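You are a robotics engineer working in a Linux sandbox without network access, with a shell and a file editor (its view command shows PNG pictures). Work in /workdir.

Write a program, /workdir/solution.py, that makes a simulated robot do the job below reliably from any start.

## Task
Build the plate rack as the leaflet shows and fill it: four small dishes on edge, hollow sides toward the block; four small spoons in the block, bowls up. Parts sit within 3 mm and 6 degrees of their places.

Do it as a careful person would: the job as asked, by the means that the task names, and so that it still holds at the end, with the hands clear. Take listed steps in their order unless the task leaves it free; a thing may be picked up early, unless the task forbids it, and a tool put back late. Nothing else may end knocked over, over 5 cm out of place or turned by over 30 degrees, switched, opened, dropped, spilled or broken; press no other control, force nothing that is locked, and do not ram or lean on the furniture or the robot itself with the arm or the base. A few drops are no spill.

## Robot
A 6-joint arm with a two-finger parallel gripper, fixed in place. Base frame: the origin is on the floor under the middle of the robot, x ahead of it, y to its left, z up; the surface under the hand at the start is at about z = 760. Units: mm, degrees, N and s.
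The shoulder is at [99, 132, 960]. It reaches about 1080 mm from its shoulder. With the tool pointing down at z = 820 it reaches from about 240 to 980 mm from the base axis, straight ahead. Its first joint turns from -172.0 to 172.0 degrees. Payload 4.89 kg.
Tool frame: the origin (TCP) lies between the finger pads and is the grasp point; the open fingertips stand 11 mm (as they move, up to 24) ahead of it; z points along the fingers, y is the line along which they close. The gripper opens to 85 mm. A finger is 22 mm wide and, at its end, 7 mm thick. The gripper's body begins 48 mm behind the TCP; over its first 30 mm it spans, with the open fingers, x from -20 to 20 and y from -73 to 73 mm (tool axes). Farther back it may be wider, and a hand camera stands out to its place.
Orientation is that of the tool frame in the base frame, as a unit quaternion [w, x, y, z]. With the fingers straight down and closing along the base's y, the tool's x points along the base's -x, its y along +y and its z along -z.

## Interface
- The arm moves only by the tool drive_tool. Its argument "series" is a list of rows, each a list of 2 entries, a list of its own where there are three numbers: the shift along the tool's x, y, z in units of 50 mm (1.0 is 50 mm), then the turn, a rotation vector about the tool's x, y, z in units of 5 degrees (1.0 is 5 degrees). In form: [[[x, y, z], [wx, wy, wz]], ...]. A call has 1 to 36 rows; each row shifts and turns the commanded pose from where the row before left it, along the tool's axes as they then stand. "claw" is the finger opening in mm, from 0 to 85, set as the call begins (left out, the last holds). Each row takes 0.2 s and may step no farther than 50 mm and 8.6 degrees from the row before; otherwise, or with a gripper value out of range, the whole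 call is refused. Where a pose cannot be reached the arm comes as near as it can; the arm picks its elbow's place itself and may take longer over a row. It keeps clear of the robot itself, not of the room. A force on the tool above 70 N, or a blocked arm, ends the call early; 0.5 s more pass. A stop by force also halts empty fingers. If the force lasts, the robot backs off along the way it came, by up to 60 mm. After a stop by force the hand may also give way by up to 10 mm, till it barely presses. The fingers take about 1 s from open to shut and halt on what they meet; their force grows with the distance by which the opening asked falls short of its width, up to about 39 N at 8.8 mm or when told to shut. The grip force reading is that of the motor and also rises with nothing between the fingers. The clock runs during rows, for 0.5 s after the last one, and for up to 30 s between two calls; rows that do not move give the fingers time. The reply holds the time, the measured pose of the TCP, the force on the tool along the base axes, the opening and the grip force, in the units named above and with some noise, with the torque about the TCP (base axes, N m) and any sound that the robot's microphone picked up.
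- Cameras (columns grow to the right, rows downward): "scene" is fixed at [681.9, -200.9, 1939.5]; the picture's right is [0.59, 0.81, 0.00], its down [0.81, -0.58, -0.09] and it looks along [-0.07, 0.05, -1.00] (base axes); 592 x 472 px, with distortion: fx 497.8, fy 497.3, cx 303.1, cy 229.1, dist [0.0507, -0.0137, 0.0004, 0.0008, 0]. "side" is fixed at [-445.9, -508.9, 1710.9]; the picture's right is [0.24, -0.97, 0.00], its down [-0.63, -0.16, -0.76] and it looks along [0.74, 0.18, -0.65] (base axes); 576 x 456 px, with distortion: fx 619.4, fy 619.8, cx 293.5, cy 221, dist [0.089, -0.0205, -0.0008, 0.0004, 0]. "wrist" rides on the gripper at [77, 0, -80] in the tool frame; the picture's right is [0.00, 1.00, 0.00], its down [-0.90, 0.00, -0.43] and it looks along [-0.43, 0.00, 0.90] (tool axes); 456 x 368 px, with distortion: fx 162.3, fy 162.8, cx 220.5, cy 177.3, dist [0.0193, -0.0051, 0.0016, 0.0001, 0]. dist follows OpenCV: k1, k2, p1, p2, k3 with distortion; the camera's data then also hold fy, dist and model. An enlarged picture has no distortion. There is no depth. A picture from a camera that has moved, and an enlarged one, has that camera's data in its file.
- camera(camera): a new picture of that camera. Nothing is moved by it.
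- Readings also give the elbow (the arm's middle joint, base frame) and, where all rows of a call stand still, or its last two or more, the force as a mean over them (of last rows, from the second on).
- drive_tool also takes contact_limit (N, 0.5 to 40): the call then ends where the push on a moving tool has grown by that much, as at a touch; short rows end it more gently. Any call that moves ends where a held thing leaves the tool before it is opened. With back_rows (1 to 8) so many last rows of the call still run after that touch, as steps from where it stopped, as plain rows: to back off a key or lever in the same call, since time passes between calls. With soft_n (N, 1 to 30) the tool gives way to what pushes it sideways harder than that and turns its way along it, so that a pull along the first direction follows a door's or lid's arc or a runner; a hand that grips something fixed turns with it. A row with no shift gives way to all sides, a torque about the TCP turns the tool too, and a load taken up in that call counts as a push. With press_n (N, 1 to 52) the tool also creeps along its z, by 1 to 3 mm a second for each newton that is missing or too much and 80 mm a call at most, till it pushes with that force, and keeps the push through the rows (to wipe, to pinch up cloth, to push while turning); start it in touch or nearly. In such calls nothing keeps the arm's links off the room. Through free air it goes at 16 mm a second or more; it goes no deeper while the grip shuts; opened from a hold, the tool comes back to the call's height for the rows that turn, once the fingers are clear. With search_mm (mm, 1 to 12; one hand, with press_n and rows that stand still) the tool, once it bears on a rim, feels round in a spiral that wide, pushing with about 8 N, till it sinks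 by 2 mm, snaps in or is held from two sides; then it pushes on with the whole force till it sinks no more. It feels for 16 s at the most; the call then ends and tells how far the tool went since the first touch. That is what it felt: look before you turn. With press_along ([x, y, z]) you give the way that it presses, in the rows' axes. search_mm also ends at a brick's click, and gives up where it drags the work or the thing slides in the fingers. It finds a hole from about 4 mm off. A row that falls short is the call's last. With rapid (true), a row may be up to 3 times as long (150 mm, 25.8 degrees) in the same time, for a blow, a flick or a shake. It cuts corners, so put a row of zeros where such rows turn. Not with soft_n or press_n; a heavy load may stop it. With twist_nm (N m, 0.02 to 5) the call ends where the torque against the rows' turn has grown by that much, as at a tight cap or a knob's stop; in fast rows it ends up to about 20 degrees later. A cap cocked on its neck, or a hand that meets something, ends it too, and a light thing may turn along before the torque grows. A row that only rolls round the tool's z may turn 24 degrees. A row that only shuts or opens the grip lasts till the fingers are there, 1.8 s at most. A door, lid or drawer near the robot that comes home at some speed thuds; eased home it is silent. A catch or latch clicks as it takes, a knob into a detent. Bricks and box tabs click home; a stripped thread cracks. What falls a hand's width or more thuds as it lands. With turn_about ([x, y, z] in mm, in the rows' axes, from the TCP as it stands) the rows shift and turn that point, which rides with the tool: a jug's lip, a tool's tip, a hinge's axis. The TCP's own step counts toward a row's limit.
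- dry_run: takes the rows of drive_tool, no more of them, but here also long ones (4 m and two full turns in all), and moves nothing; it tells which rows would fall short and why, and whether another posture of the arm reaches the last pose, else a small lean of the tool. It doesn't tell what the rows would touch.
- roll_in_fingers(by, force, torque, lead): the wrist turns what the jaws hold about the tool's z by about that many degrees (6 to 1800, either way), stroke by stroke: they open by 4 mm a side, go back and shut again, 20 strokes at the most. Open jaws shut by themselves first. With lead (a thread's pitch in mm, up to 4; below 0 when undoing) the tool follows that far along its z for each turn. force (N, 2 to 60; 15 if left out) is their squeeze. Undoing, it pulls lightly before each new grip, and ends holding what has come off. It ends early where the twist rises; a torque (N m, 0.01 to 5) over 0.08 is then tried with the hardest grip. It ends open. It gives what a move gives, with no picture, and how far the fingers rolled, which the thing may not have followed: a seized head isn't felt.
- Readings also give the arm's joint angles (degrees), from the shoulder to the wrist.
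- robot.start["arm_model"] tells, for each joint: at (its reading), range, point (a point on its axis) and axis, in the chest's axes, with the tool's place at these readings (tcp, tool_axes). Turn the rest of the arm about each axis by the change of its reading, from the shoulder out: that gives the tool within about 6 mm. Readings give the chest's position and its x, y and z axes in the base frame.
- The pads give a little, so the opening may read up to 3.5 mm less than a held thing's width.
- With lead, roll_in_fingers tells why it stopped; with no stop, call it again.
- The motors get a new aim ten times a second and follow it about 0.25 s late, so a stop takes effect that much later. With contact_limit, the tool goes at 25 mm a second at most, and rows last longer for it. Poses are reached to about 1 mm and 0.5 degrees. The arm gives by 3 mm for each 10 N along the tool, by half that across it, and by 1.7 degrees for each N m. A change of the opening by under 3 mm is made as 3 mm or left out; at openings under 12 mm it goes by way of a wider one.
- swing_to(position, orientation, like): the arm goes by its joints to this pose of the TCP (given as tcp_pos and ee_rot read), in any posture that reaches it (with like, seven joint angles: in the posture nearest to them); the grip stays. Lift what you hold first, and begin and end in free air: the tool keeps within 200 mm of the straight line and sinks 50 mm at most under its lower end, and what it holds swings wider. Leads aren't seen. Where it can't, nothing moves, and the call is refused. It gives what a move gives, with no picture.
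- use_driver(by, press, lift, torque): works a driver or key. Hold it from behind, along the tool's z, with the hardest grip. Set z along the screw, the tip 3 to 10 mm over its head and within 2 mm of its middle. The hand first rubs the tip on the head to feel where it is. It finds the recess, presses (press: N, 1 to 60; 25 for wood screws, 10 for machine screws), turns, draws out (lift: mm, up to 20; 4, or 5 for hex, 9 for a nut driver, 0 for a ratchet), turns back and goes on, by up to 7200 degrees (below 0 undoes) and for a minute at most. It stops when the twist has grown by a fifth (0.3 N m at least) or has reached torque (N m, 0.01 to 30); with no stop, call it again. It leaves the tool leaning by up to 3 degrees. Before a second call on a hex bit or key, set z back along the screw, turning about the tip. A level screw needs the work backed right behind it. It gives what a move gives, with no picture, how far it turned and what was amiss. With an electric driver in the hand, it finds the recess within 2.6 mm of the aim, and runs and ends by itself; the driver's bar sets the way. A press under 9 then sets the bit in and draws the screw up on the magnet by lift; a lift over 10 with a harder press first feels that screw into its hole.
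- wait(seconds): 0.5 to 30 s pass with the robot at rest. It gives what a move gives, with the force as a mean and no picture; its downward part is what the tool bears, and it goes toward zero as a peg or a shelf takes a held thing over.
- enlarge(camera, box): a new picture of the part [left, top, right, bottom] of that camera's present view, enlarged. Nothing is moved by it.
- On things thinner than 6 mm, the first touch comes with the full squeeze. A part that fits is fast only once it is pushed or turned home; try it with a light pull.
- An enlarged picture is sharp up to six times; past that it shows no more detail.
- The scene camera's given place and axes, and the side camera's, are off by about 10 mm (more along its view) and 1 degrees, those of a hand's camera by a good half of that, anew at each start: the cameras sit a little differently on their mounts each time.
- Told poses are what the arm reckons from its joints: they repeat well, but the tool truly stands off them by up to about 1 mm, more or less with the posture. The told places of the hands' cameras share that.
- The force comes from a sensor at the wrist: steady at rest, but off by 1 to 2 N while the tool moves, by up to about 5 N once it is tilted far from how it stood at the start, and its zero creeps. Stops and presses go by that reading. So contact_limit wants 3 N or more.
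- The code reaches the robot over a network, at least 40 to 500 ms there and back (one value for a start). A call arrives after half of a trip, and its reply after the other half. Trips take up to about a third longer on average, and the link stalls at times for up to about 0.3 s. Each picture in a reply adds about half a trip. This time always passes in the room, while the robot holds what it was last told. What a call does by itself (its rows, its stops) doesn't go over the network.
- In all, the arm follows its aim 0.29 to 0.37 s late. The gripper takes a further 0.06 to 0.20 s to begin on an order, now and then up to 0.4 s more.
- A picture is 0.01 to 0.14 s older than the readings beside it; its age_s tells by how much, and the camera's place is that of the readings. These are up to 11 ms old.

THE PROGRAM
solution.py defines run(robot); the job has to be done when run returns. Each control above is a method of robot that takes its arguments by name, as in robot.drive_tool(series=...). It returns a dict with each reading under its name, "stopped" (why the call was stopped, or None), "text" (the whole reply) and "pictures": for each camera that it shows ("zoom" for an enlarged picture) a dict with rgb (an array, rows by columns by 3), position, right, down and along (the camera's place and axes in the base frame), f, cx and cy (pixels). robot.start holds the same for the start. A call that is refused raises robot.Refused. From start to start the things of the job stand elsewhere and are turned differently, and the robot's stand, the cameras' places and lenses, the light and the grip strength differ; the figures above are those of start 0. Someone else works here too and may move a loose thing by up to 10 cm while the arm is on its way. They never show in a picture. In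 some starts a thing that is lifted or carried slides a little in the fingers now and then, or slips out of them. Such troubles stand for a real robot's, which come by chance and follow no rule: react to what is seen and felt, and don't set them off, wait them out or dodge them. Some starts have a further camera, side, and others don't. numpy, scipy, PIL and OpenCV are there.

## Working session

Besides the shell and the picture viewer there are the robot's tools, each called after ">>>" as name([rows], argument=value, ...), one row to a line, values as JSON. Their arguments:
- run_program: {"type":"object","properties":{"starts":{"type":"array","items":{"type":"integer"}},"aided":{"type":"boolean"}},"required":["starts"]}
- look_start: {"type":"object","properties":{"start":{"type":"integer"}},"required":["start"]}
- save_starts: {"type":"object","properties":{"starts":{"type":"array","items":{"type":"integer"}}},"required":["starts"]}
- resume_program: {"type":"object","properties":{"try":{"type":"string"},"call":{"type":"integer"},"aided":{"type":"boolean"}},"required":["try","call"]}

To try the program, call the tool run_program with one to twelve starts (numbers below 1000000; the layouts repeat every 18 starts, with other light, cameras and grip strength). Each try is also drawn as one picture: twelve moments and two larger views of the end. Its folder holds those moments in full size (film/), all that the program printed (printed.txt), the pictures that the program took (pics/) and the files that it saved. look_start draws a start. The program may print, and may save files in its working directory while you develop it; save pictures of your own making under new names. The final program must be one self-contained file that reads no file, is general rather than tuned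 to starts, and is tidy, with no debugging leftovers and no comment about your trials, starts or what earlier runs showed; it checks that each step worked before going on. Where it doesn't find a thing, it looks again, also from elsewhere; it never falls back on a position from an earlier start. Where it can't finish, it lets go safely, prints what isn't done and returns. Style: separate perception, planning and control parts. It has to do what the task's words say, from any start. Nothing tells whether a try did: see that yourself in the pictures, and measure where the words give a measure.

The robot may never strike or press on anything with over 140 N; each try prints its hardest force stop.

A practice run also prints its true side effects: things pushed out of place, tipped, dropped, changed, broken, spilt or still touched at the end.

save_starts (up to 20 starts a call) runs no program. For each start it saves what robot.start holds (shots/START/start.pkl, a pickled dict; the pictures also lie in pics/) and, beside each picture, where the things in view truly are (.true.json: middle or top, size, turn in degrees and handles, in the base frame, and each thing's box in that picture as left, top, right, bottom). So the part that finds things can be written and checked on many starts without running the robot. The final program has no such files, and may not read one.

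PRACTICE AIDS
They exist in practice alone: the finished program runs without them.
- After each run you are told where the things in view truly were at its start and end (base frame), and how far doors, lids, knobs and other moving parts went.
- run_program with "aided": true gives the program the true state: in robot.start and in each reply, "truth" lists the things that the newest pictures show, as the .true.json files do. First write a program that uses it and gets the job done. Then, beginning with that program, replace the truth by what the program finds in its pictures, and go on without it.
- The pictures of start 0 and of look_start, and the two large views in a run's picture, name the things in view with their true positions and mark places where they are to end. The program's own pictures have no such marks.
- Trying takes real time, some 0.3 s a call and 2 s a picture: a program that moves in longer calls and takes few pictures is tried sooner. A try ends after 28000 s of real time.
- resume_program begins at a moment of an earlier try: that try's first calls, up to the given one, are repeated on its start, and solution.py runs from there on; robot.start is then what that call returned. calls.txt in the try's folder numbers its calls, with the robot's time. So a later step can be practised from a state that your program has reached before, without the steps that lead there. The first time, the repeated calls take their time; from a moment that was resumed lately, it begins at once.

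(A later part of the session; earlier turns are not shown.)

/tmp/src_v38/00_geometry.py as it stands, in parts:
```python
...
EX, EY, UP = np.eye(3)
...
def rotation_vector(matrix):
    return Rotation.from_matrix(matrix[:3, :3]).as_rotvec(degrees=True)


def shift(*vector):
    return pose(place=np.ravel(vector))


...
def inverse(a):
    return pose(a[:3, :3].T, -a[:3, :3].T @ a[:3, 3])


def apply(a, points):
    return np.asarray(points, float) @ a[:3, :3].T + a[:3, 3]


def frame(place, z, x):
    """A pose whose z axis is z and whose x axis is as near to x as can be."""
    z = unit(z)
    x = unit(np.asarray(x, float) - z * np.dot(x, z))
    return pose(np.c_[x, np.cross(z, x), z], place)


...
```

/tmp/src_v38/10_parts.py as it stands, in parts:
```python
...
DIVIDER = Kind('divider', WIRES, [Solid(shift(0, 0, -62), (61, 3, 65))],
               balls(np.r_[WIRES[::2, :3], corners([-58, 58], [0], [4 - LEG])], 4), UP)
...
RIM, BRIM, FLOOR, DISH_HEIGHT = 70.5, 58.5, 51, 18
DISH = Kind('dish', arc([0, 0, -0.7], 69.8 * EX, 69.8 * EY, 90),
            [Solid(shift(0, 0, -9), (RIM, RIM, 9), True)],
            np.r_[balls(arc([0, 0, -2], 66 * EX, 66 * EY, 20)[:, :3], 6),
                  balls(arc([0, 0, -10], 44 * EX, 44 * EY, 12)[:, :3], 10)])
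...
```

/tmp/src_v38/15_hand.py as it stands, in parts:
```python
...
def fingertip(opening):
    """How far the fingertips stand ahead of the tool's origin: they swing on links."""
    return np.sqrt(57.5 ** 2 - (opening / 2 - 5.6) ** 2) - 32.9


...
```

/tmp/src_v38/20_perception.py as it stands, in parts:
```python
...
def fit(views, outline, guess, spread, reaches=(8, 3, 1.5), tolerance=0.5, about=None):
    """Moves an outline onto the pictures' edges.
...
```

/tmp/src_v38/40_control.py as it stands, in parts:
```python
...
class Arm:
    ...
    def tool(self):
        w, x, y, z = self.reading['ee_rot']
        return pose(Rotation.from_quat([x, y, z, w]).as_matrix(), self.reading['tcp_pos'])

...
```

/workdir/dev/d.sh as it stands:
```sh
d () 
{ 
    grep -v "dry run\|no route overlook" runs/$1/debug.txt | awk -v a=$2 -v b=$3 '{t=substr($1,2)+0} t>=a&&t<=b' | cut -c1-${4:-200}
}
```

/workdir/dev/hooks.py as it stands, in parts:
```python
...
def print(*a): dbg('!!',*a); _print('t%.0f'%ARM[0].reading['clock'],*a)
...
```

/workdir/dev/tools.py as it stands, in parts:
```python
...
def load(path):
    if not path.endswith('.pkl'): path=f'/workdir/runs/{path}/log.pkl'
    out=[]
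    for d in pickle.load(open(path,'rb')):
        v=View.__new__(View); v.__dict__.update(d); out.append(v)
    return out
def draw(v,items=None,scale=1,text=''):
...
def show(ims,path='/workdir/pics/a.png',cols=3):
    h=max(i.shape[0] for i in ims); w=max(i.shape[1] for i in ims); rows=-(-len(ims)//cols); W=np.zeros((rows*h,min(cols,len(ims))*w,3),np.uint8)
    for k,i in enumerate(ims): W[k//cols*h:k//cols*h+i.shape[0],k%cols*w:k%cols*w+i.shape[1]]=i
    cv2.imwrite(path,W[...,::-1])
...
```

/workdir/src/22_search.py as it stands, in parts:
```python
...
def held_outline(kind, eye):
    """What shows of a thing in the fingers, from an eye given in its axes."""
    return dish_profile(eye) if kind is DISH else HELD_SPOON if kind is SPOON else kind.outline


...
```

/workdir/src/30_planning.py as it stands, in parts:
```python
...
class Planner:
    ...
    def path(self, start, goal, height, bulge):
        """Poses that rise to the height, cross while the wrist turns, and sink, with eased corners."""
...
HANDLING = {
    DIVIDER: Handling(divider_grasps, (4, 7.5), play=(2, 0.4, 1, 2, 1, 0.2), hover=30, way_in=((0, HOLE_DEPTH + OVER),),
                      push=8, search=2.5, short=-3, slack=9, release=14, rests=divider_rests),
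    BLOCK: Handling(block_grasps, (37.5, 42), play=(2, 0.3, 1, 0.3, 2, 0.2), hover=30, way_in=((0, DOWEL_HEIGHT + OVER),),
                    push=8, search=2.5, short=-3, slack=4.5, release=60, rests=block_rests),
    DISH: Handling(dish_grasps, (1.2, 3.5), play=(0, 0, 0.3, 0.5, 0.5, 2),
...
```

```bash
cd /workdir; source dev/d.sh; d 039_start32 295 660 170
```

```text
t299   fit inspect divider [37, 38, 39, 40] q0.50 n280 [-7.  2. -0.] [-0.  0. -0.] [ 405. -445.  895.] tilt 3
t303 !! SLIDE made divider 10.8
t303 == take divider w 20.0  merit 17 direct z [ 0.    0.41 -0.91] at [ 0. -7. 16.]
t304   fit confirm divider [41] q0.59 n66 [0.72 0.2  0.16] [-0.06 -0.02  0.25]
t309   creep True [0.08 0.33 0.2 ] F [0.4, -1.9, -0.7]
t312 grip 0 [ 409.4 -440.5  911.1] F [0.26, -1.76, -0.81] w 6.0 g 19.8  
t317   load [42] q0.51 [2.09 0.58 0.51] [ 1.97 -0.6   0.05]
t317 == deliver divider w 6.0 
t324   fit fit_rack 192 [43] q0.69 n188 [ 0.14 -0.17  0.  ] [ 0.    0.   -0.03]
t325   load [44] q0.52 [ 0.7  -0.02  0.  ] [-0.24  0.1   0.02]
t330   creep False [-0.08  0.8   5.66] F [0.3, -2.2, -0.8]
t332   fit fit_rack 192 [45] q0.69 n187 [ 0.08 -0.    0.  ] [ 0.    0.   -0.02]
t334   load [46] q0.65 [-0.05 -0.09 -0.71] [14.98  0.55 -0.15]
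t341   creep True [-1.1  -0.25  0.43] F [-0.6, -1.3, -1.2]
t351   creep False [ 0.5  -0.75 13.93] F [-1.4, -0.8, 0.1]
t366   search [-0.4 -0.9 -5.4]
t367   fit load_stays 77 [47] q0.74 n25 [-0.02 -0.11 -0.  ] [-0.46  0.03 -0.34]
t367 == release divider w 6.0 
t370 grip 14 [ 645.3 -202.7  916.3] F [-0.23, -1.17, -0.07] w 14.0 g 0.5  
t373   fit fit_rack 176 [48] q0.69 n176 [-2.29 -3.46  0.  ] [0.   0.   0.52]
t455   review divider [49, 50, 51, 52, 53, 54] xx--- 0.54 0.11 0.11 0.08 0.10 0.55 0.21 0.13 0.15 0.03 0.60 0.04 0.16 0.10 0.09
t455 !! Divider: one is not in its place.
t455 == recover divider w 14.0 #2
t459 grip 24 [ 684.2 -127.6 1033.7] F [-0.09, -4.01, -2.37] w 23.9 g 0.1  
t491   fit fit_rack 192 [58] q0.59 n192 [-0.66  0.23  0.  ] [0.   0.   0.06]
t491   fit fit_rack 192 [59] q0.68 n192 [-0.39 -0.27  0.  ] [0.   0.   0.07]
t518   review divider [60, 61] x---- 0.55 0.09 0.09 0.10 0.04
t590   stock 9s dis 0.78(716,-36,786) dis 0.73(824,88,786) blo 0.77(331,-322,828) dis 0.72(842,-144,786) spo 0.73(237,-543,780) spo 0.73(283,-498,780) div 0.51(336,-511,8
t590   truth (628,-217,790) tilt 90 (384,-465,833) tilt 3 (361,-488,833) tilt 3 (338,-510,833) tilt 3
t590 == pick divider w 84.8 #3
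t622   fit inspect divider* [76, 77, 78, 79] q0.77 n316 [ 0. -1.  1.] [1. 0. 0.] [ 583. -259.  791.] tilt 90
t632 == take divider w 16.1  merit -8 direct z [ 0.   -0.91 -0.42] at [0. 8. 4.]
t634   fit confirm divider [80] q0.66 n67 [-0.09 -0.62 -0.51] [-0.38 -0.02  0.06]
t642   creep False [-2.95 -2.48  8.77] F [-0.4, 1.4, 2.0]
t642 !! Divider: the fingers met something beside it.
t642 == recover divider w 16.1 #4
t645 grip 26.1 [ 577.6 -263.9  807.9] F [-0.42, 1.39, 4.26] w 26.0 g 0.1  
```

```bash
cd /workdir; source dev/d.sh; d 039_start39 1320 1415 150; echo; d 039_start22 1000 1480 170
```

```text
t1320   fit inspect spoon [173, 174] q0.89 n192 [-0. -0.  0.] [ 0.  0. -0.] [ 225. -486.  780.] tilt 0
t1324 !! SLIDE made spoon 11.1
t1324 == take spoon w 18.7  merit 25 direct z [-0.77  0.   -0.64] at [11.  0. 17.]
t1325   fit confirm spoon [175] q0.95 n66 [ 0.02 -0.03 -0.4 ] [-0.01 -0.06  0.01]
t1330   creep True [ 0.01 -0.59 -0.18] F [1.6, -3.2, 1.4]
t1332 grip 0 [ 233.  -494.6  796.5] F [1.36, -3.28, 1.6] w 10.1 g 42.3  
t1336   load [176] q0.53 [-5.29  0.04 -0.07] [0.01 8.02 0.28]
t1336 == deliver spoon w 10.1 
t1346   fit sight_slots 128 [177] q0.85 n128 [-0.27  0.15  0.  ] [ 0.    0.   -0.06]
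t1347   load [178] q0.66 [0.67 0.07 0.08] [ 0.01 16.29  0.09]
t1354   creep True [-0.28 -0.34  0.47] F [0.7, 0.9, -3.9]
t1358   creep False [-0.18  0.26 37.47] F [0.0, 0.9, -4.4]
t1360   load [179] q0.62 [0.48 0.21 0.04] [ 0.    0.63 -0.31]
t1362   creep True [ 0.27 -0.45  0.23] F [0.7, 1.2, -3.9]
t1370   creep False [-0.13  0.05 37.93] F [0.5, 0.6, -3.6]
t1372   load [180] q0.64 [ 0.94  0.05 -0.15] [-0.04  1.86  0.15]
t1374   creep True [ 0.51 -0.2  -0.79] F [-0.1, 0.9, -4.2]
t1381   creep False [-0.19  0.8  39.11] F [0.3, 0.8, -4.4]
t1383   load [181] q0.65 [-1.24  0.19  0.09] [ 0.01 -1.17  0.37]
t1385   creep True [ 0.03 -0.44 -0.16] F [0.6, 0.8, -4.3]
t1392   creep False [-0.17  0.26 39.04] F [0.4, 0.9, -3.8]
t1394   load [182] q0.67 [0.66 0.13 0.01] [-0.    0.44 -0.03]
t1396   creep True [-0.56  0.07  0.42] F [0.3, 1.4, -3.5]
t1400   creep False [ 0.24  0.07 39.52] F [0.9, 0.7, -3.6]
t1402   load [183] q0.60 [-0.82 -0.08  0.16] [ 0.03 -0.82  0.05]
t1405   creep True [ 0.06 -0.11  0.37] F [1.5, 0.2, -4.0]
t1408   creep False [ 0.06 -0.11 39.27] F [0.7, 0.7, -4.1]
t1410   load [184] q0.69 [ 0.27  0.01 -0.03] [-0.02  0.06 -0.05]
t1410 !! Spoon: it does not go in.
t1410 == recover spoon w 10.1 #14

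t1001   creep True [-0.24 -0.82 -1.31] F [-0.6, 0.3, -0.7]
t1003   creep True [-0.5  -0.82 -0.81] F [-0.1, 0.0, -0.4]
t1010   creep True [-0.7   0.48 11.69] F [-0.5, 0.0, 0.2]
t1010 == release dish w 2.0 
t1012 grip 12.5 [ 702.5 -287.7  941.2] F [-0.6, -0.03, 0.09] w 12.9 g 0.0  
t1040   review dish [117, 118] xxx- 0.66 0.66 0.56 0.25
t1040 == pick dish w 12.9 #9
t1054   fit inspect dish [119, 120] q0.83 n180 [-2.  0.  2.] [0. 1. 0.] [1085.  -74.  786.] tilt 0
t1058 == take dish w 16.0  merit 15 direct z [ 0.5  -0.55 -0.67] at [-52.  58.  10.]
t1059   fit confirm dish [121] q0.92 n74 [-0.19  0.04 -0.5 ] [-0.36 -0.34 -0.  ]
t1066   creep True [0.23 0.69 0.  ] F [-0.4, 4.8, 1.5]
t1068 grip 0 [1032.6  -15.8  799.6] F [-0.01, 5.76, 6.31] w 3.1 g 38.1  
t1069   stop {'contact_limit': 12} [1032.8  -16.3  802.4] F [-0.4, 4.1, 1.8] w 0.0 g 34.0 stopped in row 3: the held thing left the tool; th 
t1069 !! Dish: it does not come up.
t1069 == recover dish w 0.0 #10
t1072 grip 10 [1032.8  -16.3  802.5] F [-0.08, 4.02, 1.68] w 10.1 g 0.1  
t1101   fit fit_rack 256 [125] q0.62 n256 [0.02 0.3  0.  ] [ 0.    0.   -0.12]
t1101   fit fit_rack 256 [126] q0.66 n256 [-0.42 -0.25  0.  ] [ 0.    0.   -0.06]
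t1129   review dish [127, 128] xxx- 0.67 0.64 0.57 0.25
t1181   stock 7s spo 0.83(330,-591,779) spo 0.82(353,-569,779) spo 0.82(308,-614,779) spo 0.78(285,-637,779) dis* 0.73(1094,-90,783)
t1181   truth (1093,-89,777) tilt 0
t1181 == pick dish w 84.6 #11
t1209   fit inspect dish* [143, 144, 145, 146] q0.84 n360 [-2.  1.  2.] [0. 1. 0.] [1093.  -90.  786.] tilt 0
t1219 == take dish w 16.0  merit 14 direct z [ 0.5  -0.55 -0.67] at [-52.  58.  10.]
t1220   fit confirm dish [147] q0.92 n74 [ 0.26 -0.12 -0.31] [-0.09 -0.36 -0.  ]
t1224   creep True [ 0.52  0.31 -0.12] F [-0.3, 3.5, 1.8]
t1227 grip 0 [1028.1  -46.3  798.6] F [-1.05, 5.31, 5.43] w 9.0 g 42.4  
t1232   load [148] q0.22 [ 0.71  1.21 -0.15] [ -0.14  -0.1  -16.16]
t1232 !! Dish: the dish is not seen in the fingers.
t1232 == recover dish w 2.0 #12
t1263   fit fit_rack 256 [152] q0.61 n256 [-0.37  0.41  0.  ] [ 0.    0.   -0.12]
t1263   fit fit_rack 256 [153] q0.76 n256 [-0.46 -0.18  0.  ] [ 0.    0.   -0.03]
t1263 == deliver dish w 2.0 
t1267   fit fit_rack 256 [154] q0.69 n256 [ 0.29 -0.28  0.  ] [0.   0.   0.07]
t1268   load [155] q0.30 [-0.06 -0.15  0.1 ] [0.09 0.12 1.86]
t1271   creep True [ 0.01  0.42 -0.11] F [-1.0, 0.2, -0.8]
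t1274   creep True [0.01 0.22 0.69] F [-0.2, 0.4, 1.5]
t1277   creep True [ 0.15  0.03 -0.51] F [0.3, -0.1, -0.4]
t1280   creep False [-0.21 -0.72 88.19] F [-1.1, -0.6, -2.5]
t1280 !! Dish: it met something on its way in.
t1280 == recover dish w 2.0 #13
t1307   fit fit_rack 256 [159] q0.59 n256 [-0.39  0.25  0.  ] [ 0.    0.   -0.13]
t1307   fit fit_rack 256 [160] q0.77 n256 [-0.23  0.08  0.  ] [ 0.    0.   -0.04]
t1312   stop {} [1008.7  -62.8 1090.2] F [0.0, 3.5, 2.1] w 0.0 g 33.1 stopped in row 21: the held thing left the tool; t 
t1312 !! Dish: the arm was stopped: stopped in row 21: the held thing left the tool; the commanded pose is now the measured one.
t1312 == recover dish w 0.0 #14
t1337   fit fit_rack 256 [164] q0.61 n256 [0.13 0.28 0.  ] [ 0.    0.   -0.16]
t1337   fit fit_rack 256 [165] q0.66 n256 [-0.13 -0.05  0.  ] [ 0.    0.   -0.04]
t1365   review dish [166, 167] xxx- 0.67 0.66 0.54 0.27
t1417   stock 8s spo 0.83(330,-591,779) spo 0.83(353,-569,779) spo 0.82(308,-614,779) spo 0.78(285,-637,779) dis* 0.64(1102,-190,766) dis* 0.54(1092,-192,777)
t1417   truth (1101,-191,775) tilt 175
t1417 == pick dish w 84.6 #15
t1446   fit inspect dish* [182, 183, 184, 185] q0.72 n360 [-2.  0.  1.] [ 1. -0. -0.] [1100. -191.  768.] tilt 5
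t1461   fit inspect dish* [186, 187, 188, 189] q0.75 n360 [ 7. -5. -9.] [-0. -1.  0.] [1100. -191.  768.] tilt 5
t1471 == take dish w 16.0  merit 13 direct z [-0.08 -0.74 -0.67] at [ 8. 78. 10.]
t1472   fit confirm dish [190] q0.62 n74 [ 0.    0.15 -0.21] [-0.18 -0.07  0.  ]
t1479   creep False [-5.05  6.71  9.74] F [-1.4, 3.3, 3.7]
t1479 !! Dish: the fingers met something beside it.
t1479 !! SKIP a dish could not be set in
```

```bash
cd /workdir; python3 - <<'E'
import sys; sys.path.insert(0,'dev')
from tools import *
ims=[]
for run,idx in (('039_start32',(44,46,47)),('039_start39',(176,178,184)),('039_start22',(121,148,155))):
    L=load(run); ims+=[draw(L[i],None,1.35,run[-2:]+' '+str(i)) for i in idx]
show(ims,cols=3)
E
```

```text
(no output)
```

View /workdir/pics/a.png

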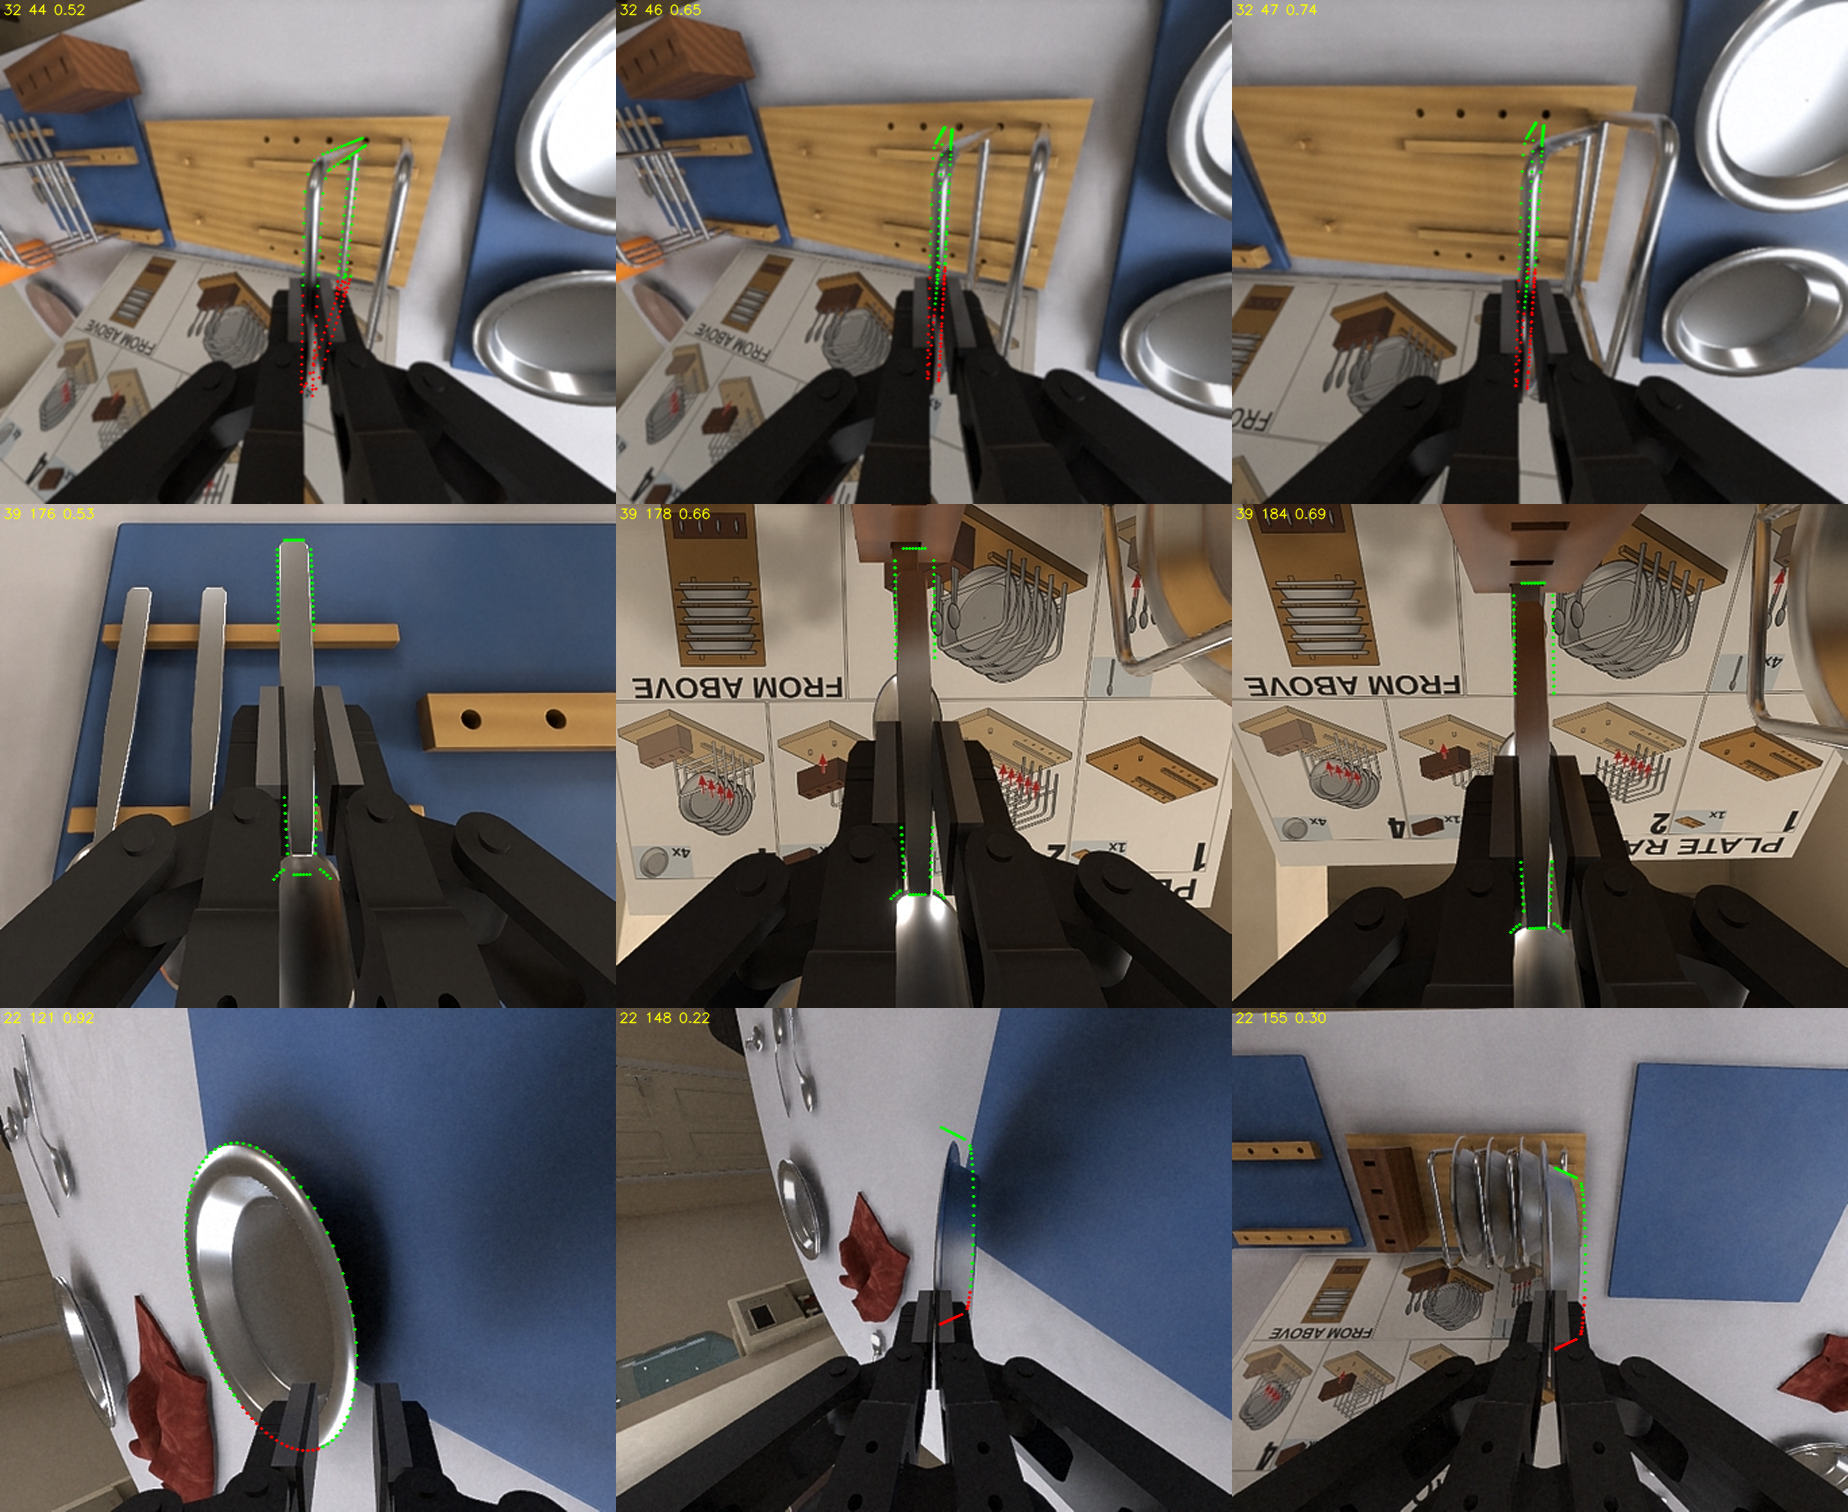

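```bash
cd /workdir; for r in runs/038_* ; do echo $r; grep -h "grip 0\|RESULT" $r/debug.txt | paste -sd' ' | sed 's/t[0-9]* grip 0/\ngrip/g' | grep "()" | sed 's/.*F \(\[[^]]*\]\) w \([0-9.]*\) g \([0-9.]*\).*RESULT\(.*()\) \(..\).*/\4 w\2 F\1 \5/' | paste -sd'|'; done; for r in runs/039_*; do echo $r; grep -h -A4 "== take dish" $r/debug.txt | grep "grip 0\|load" | cut -c1-100; done
```

```text
runs/038_start32
 0 0 () w10.4 F[0.42, -4.23, 0.69] ok| 1 1 () w11.7 F[1.23, -4.6, 0.13] ok| -2 0 () w8.8 F[0.85, -3.7, -0.14] ok| 2 0 () w12.0 F[0.88, -3.51, 0.79] ok| 0 -1.5 () w9.1 F[-0.25, -3.65, 4.85] ok| 0 2 () w9.6 F[0.64, -1.52, 0.57] ok| -2 2 () w8.1 F[0.78, -3.63, -0.12] ok
runs/038_start34
 0 0 () w10.3 F[1.4, -0.69, 3.16] ok| 1 1 () w11.0 F[0.96, -1.75, 2.68] it| -2 0 () w8.4 F[1.23, 0.67, 2.92] ok| 2 0 () w11.0 F[1.13, -1.63, 4.2] it| 0 -1.5 () w6.1 F[0.36, 1.67, 5.26] ok| 0 2 () w11.0 F[1.61, -1.58, 3.84] ok| -2 2 () w8.4 F[1.31, 0.32, 3.29] ok
runs/038_start41
 0 0 () w9.7 F[-0.93, 0.5, 5.9] ok| 1 1 () w11.5 F[1.3, -0.33, 1.81] ok| -2 0 () w8.7 F[1.04, -0.06, 3.79] ok| 2 0 () w11.5 F[0.48, -1.36, 1.37] it| 0 -1.5 () w8.1 F[1.87, -1.04, 1.68] it| 0 2 () w9.9 F[1.55, -0.08, 3.39] ok| -2 2 () w8.7 F[1.44, 0.18, 4.0] ok
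runs/038_start46
 0 0 () w9.6 F[-0.27, 4.18, 5.07] ok| 1 1 () w10.0 F[-0.08, 3.54, 4.99] ok| -2 0 () w9.2 F[-0.73, 3.37, 3.46] ok| 2 0 () w11.6 F[0.56, 1.81, 3.95] ok| 0 -1.5 () w8.8 F[-1.11, 1.85, 8.11] ok| 0 2 () w9.2 F[-0.82, 3.9, 3.91] ok| -2 2 () w9.2 F[-0.74, 3.0, 4.68] ok
runs/039_start22
t746 grip 0 [796.5 -14.7 799.4] F [-0.58, 5.53, 7.4] w 4.3 g 39.5  
t752   load [98] q0.59 [ 0.07 -0.14  0.1 ] [-0.14 -0.02  1.69]
t861 grip 0 [ 917.8 -163.5  798.6] F [-0.68, 5.55, 6.18] w 9.4 g 42.2  
t866   load [106] q0.70 [-0.    0.    0.18] [ 0.07  0.24 -0.02]
t970 grip 0 [917.8  97.2 799.6] F [0.65, 5.66, 4.4] w 4.3 g 39.0  
t975   load [114] q0.68 [ 0.08  0.16 -0.09] [-0.33 -0.31 -1.99]
t1068 grip 0 [1032.6  -15.8  799.6] F [-0.01, 5.76, 6.31] w 3.1 g 38.1  
t1227 grip 0 [1028.1  -46.3  798.6] F [-1.05, 5.31, 5.43] w 9.0 g 42.4  
t1232   load [148] q0.22 [ 0.71  1.21 -0.15] [ -0.14  -0.1  -16.16]
runs/039_start32
runs/039_start39
t844 grip 0 [688.1  76.5 798.3] F [-0.57, 0.77, 3.17] w 9.4 g 41.2  
t848   load [134] q0.61 [-0.    0.    0.48] [0.41 0.63 0.02]
t949 grip 0 [846.9 -66.8 797.9] F [-0.37, 0.38, 3.99] w 9.4 g 41.2  
t954   load [142] q0.55 [-0.03 -0.05  0.51] [0.5  0.67 0.73]
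t1040 grip 0 [787.2 193.  798.6] F [-0.05, 1.14, 2.63] w 8.6 g 41.9  
t1045   load [150] q0.67 [-0.03  0.07  0.53] [ 0.45  0.69 -0.79]
t1150 grip 0 [934.9  22.9 799.9] F [0.28, -0.5, 3.45] w 8.6 g 41.9  
t1155   load [158] q0.85 [-0.07 -0.16  0.45] [0.5  0.69 1.88]
runs/039_start43
t812 grip 0 [854.5 -78.6 797.2] F [1.36, 1.05, 4.02] w 9.7 g 24.5  
t817   load [104] q0.44 [ 0.03 -0.08  0.3 ] [0.33 0.48 0.88]
t916 grip 0 [716.6  52.3 797.5] F [1.96, -0.39, 3.82] w 9.7 g 24.8  
t922   load [112] q0.47 [ 0.   -0.    0.36] [0.24 0.4  0.07]
t1031 grip 0 [843.5 158.2 798.6] F [1.53, 0.03, 4.12] w 9.7 g 24.8  
t1036   load [120] q0.64 [-0.01 -0.02  0.41] [0.38 0.45 0.2 ]
t1156 grip 0 [972.5 -20.6 797.3] F [2.9, -0.99, 4.56] w 10.1 g 25.3  
t1161   load [129] q0.92 [0.08 0.17 0.45] [ 0.46  0.56 -1.84]
```

```bash
cd /workdir; python3 - <<'E'
import sys; sys.path.insert(0,'dev')
from tools import *
L=load('039_start32'); held=inverse(L[44].tool)@L[44].fits[0][1]
v=L[46]; ims=[]
for s in (0,5,10.5,14):
    where=v.tool@shift(0,0,s)@held; play=np.array(HANDLING[DIVIDER].play)
    r=fit([v],DIVIDER.outline,where,play,(8,3,1.5)); E=inverse(where)@r.pose; print(s,r.quality,r.shown,E[:3,3],rotation_vector(E))
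    if s in (0,10.5): ims.append(draw(v,[(DIVIDER.outline,r.pose)],4)[300:900,700:1300])
ims.append(draw(v,[],4)[300:900,700:1300])
show(ims,cols=3)
print([ (v.index,'%.2f'%v.fits[0][2]) for v in L if v.caller=='check_load'])
E
```

```text
0 0.4415191270402329 44 [ 0.02 -0.08 -0.14] [ 0.56 -0.08 -0.07]
5 0.4448193411061387 45 [-0.77 -0.29 -0.49] [-0.12 -0.29 -0.12]
10.5 0.44600480731567954 47 [-0.25 -0.49 -0.94] [-0.92 -0.06 -0.13]
14 0.4791717098330477 47 [-0.39 -0.52 -0.95] [-1.52 -0.04 -0.12]
[(30, '0.65'), (32, '0.62'), (42, '0.51'), (44, '0.52'), (46, '0.65'), (133, '0.61'), (134, '0.64'), (135, '0.72'), (141, '0.60'), (143, '0.57'), (157, '0.57'), (159, '0.74'), (161, '0.67'), (163, '0.61'), (165, '0.58'), (167, '0.55'), (174, '0.54'), (208, '0.76'), (214, '0.83'), (215, '0.85'), (221, '0.73')]
```

View /workdir/pics/a.png

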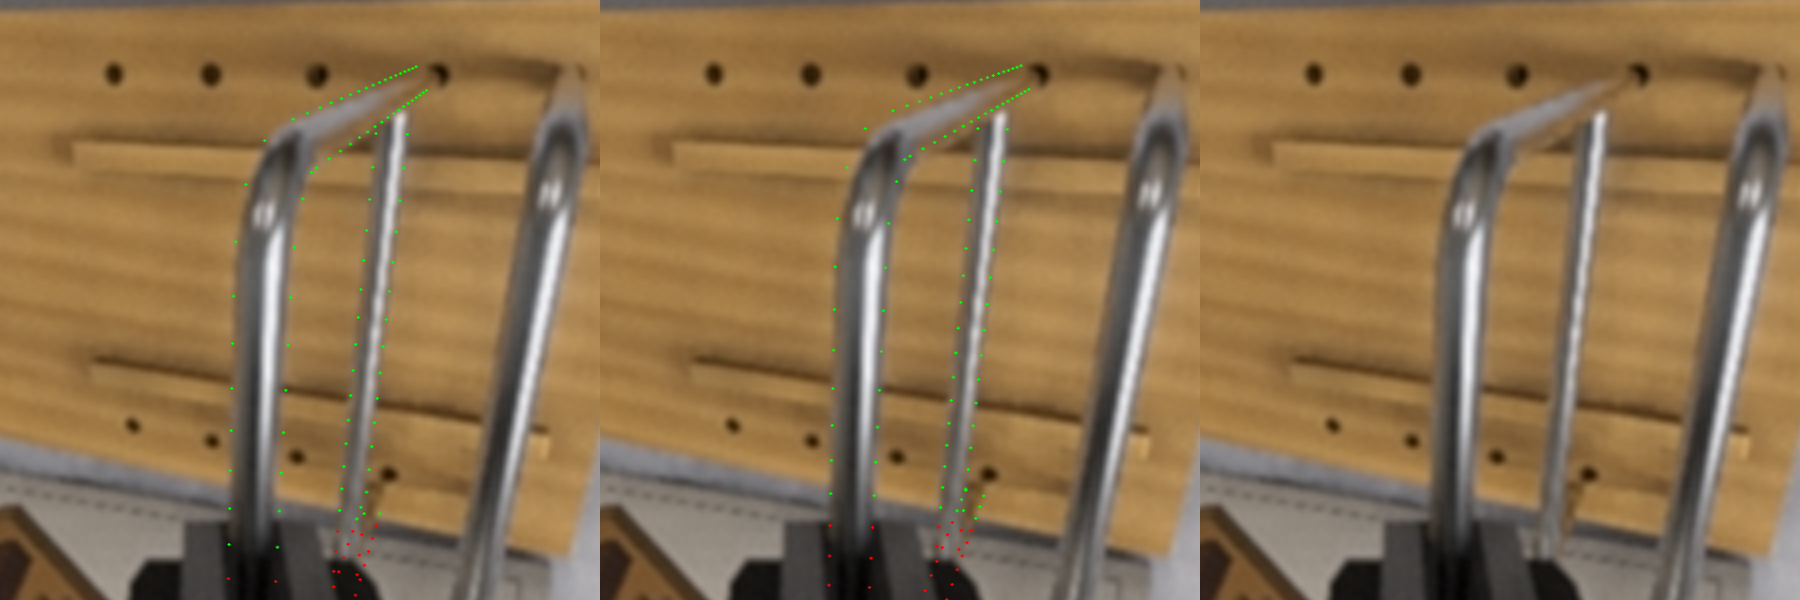

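```bash
cd /workdir; python3 - <<'E'
import sys; sys.path.insert(0,'dev')
from tools import *
L=load('039_start22'); ims=[]
for i in (106,108,114,116,148,155):
    v=L[i]; held=frame([0,-1,fingertip(2)+BRIM+.5],-EY,-UP)
    h=inverse(v.tool)@v.fits[0][1]; s=np.sign(h[1,3]); held=frame([0,s,fingertip(2)+BRIM+.5],s*EY,-UP); print(i,h[:3,3],v.opening)
    w=v.tool@held; im=draw(v,[(DISH.outline,w),(held_outline(DISH,apply(inverse(w),v.eye[:3,3])),w)],3,str(i)); ims.append(im[200:950,550:850])
show(ims,cols=6)
E
```

```text
106 [ 0.13 -1.46 83.13] 2.0
108 [ 1.03 -1.83 83.09] 2.0
114 [ 2.67 -0.55 82.85] 2.0
116 [ 2.48 -0.53 82.86] 2.0
148 [19.86 -0.72 79.71] 2.0
155 [-1.73 -1.23 83.18] 2.0
```

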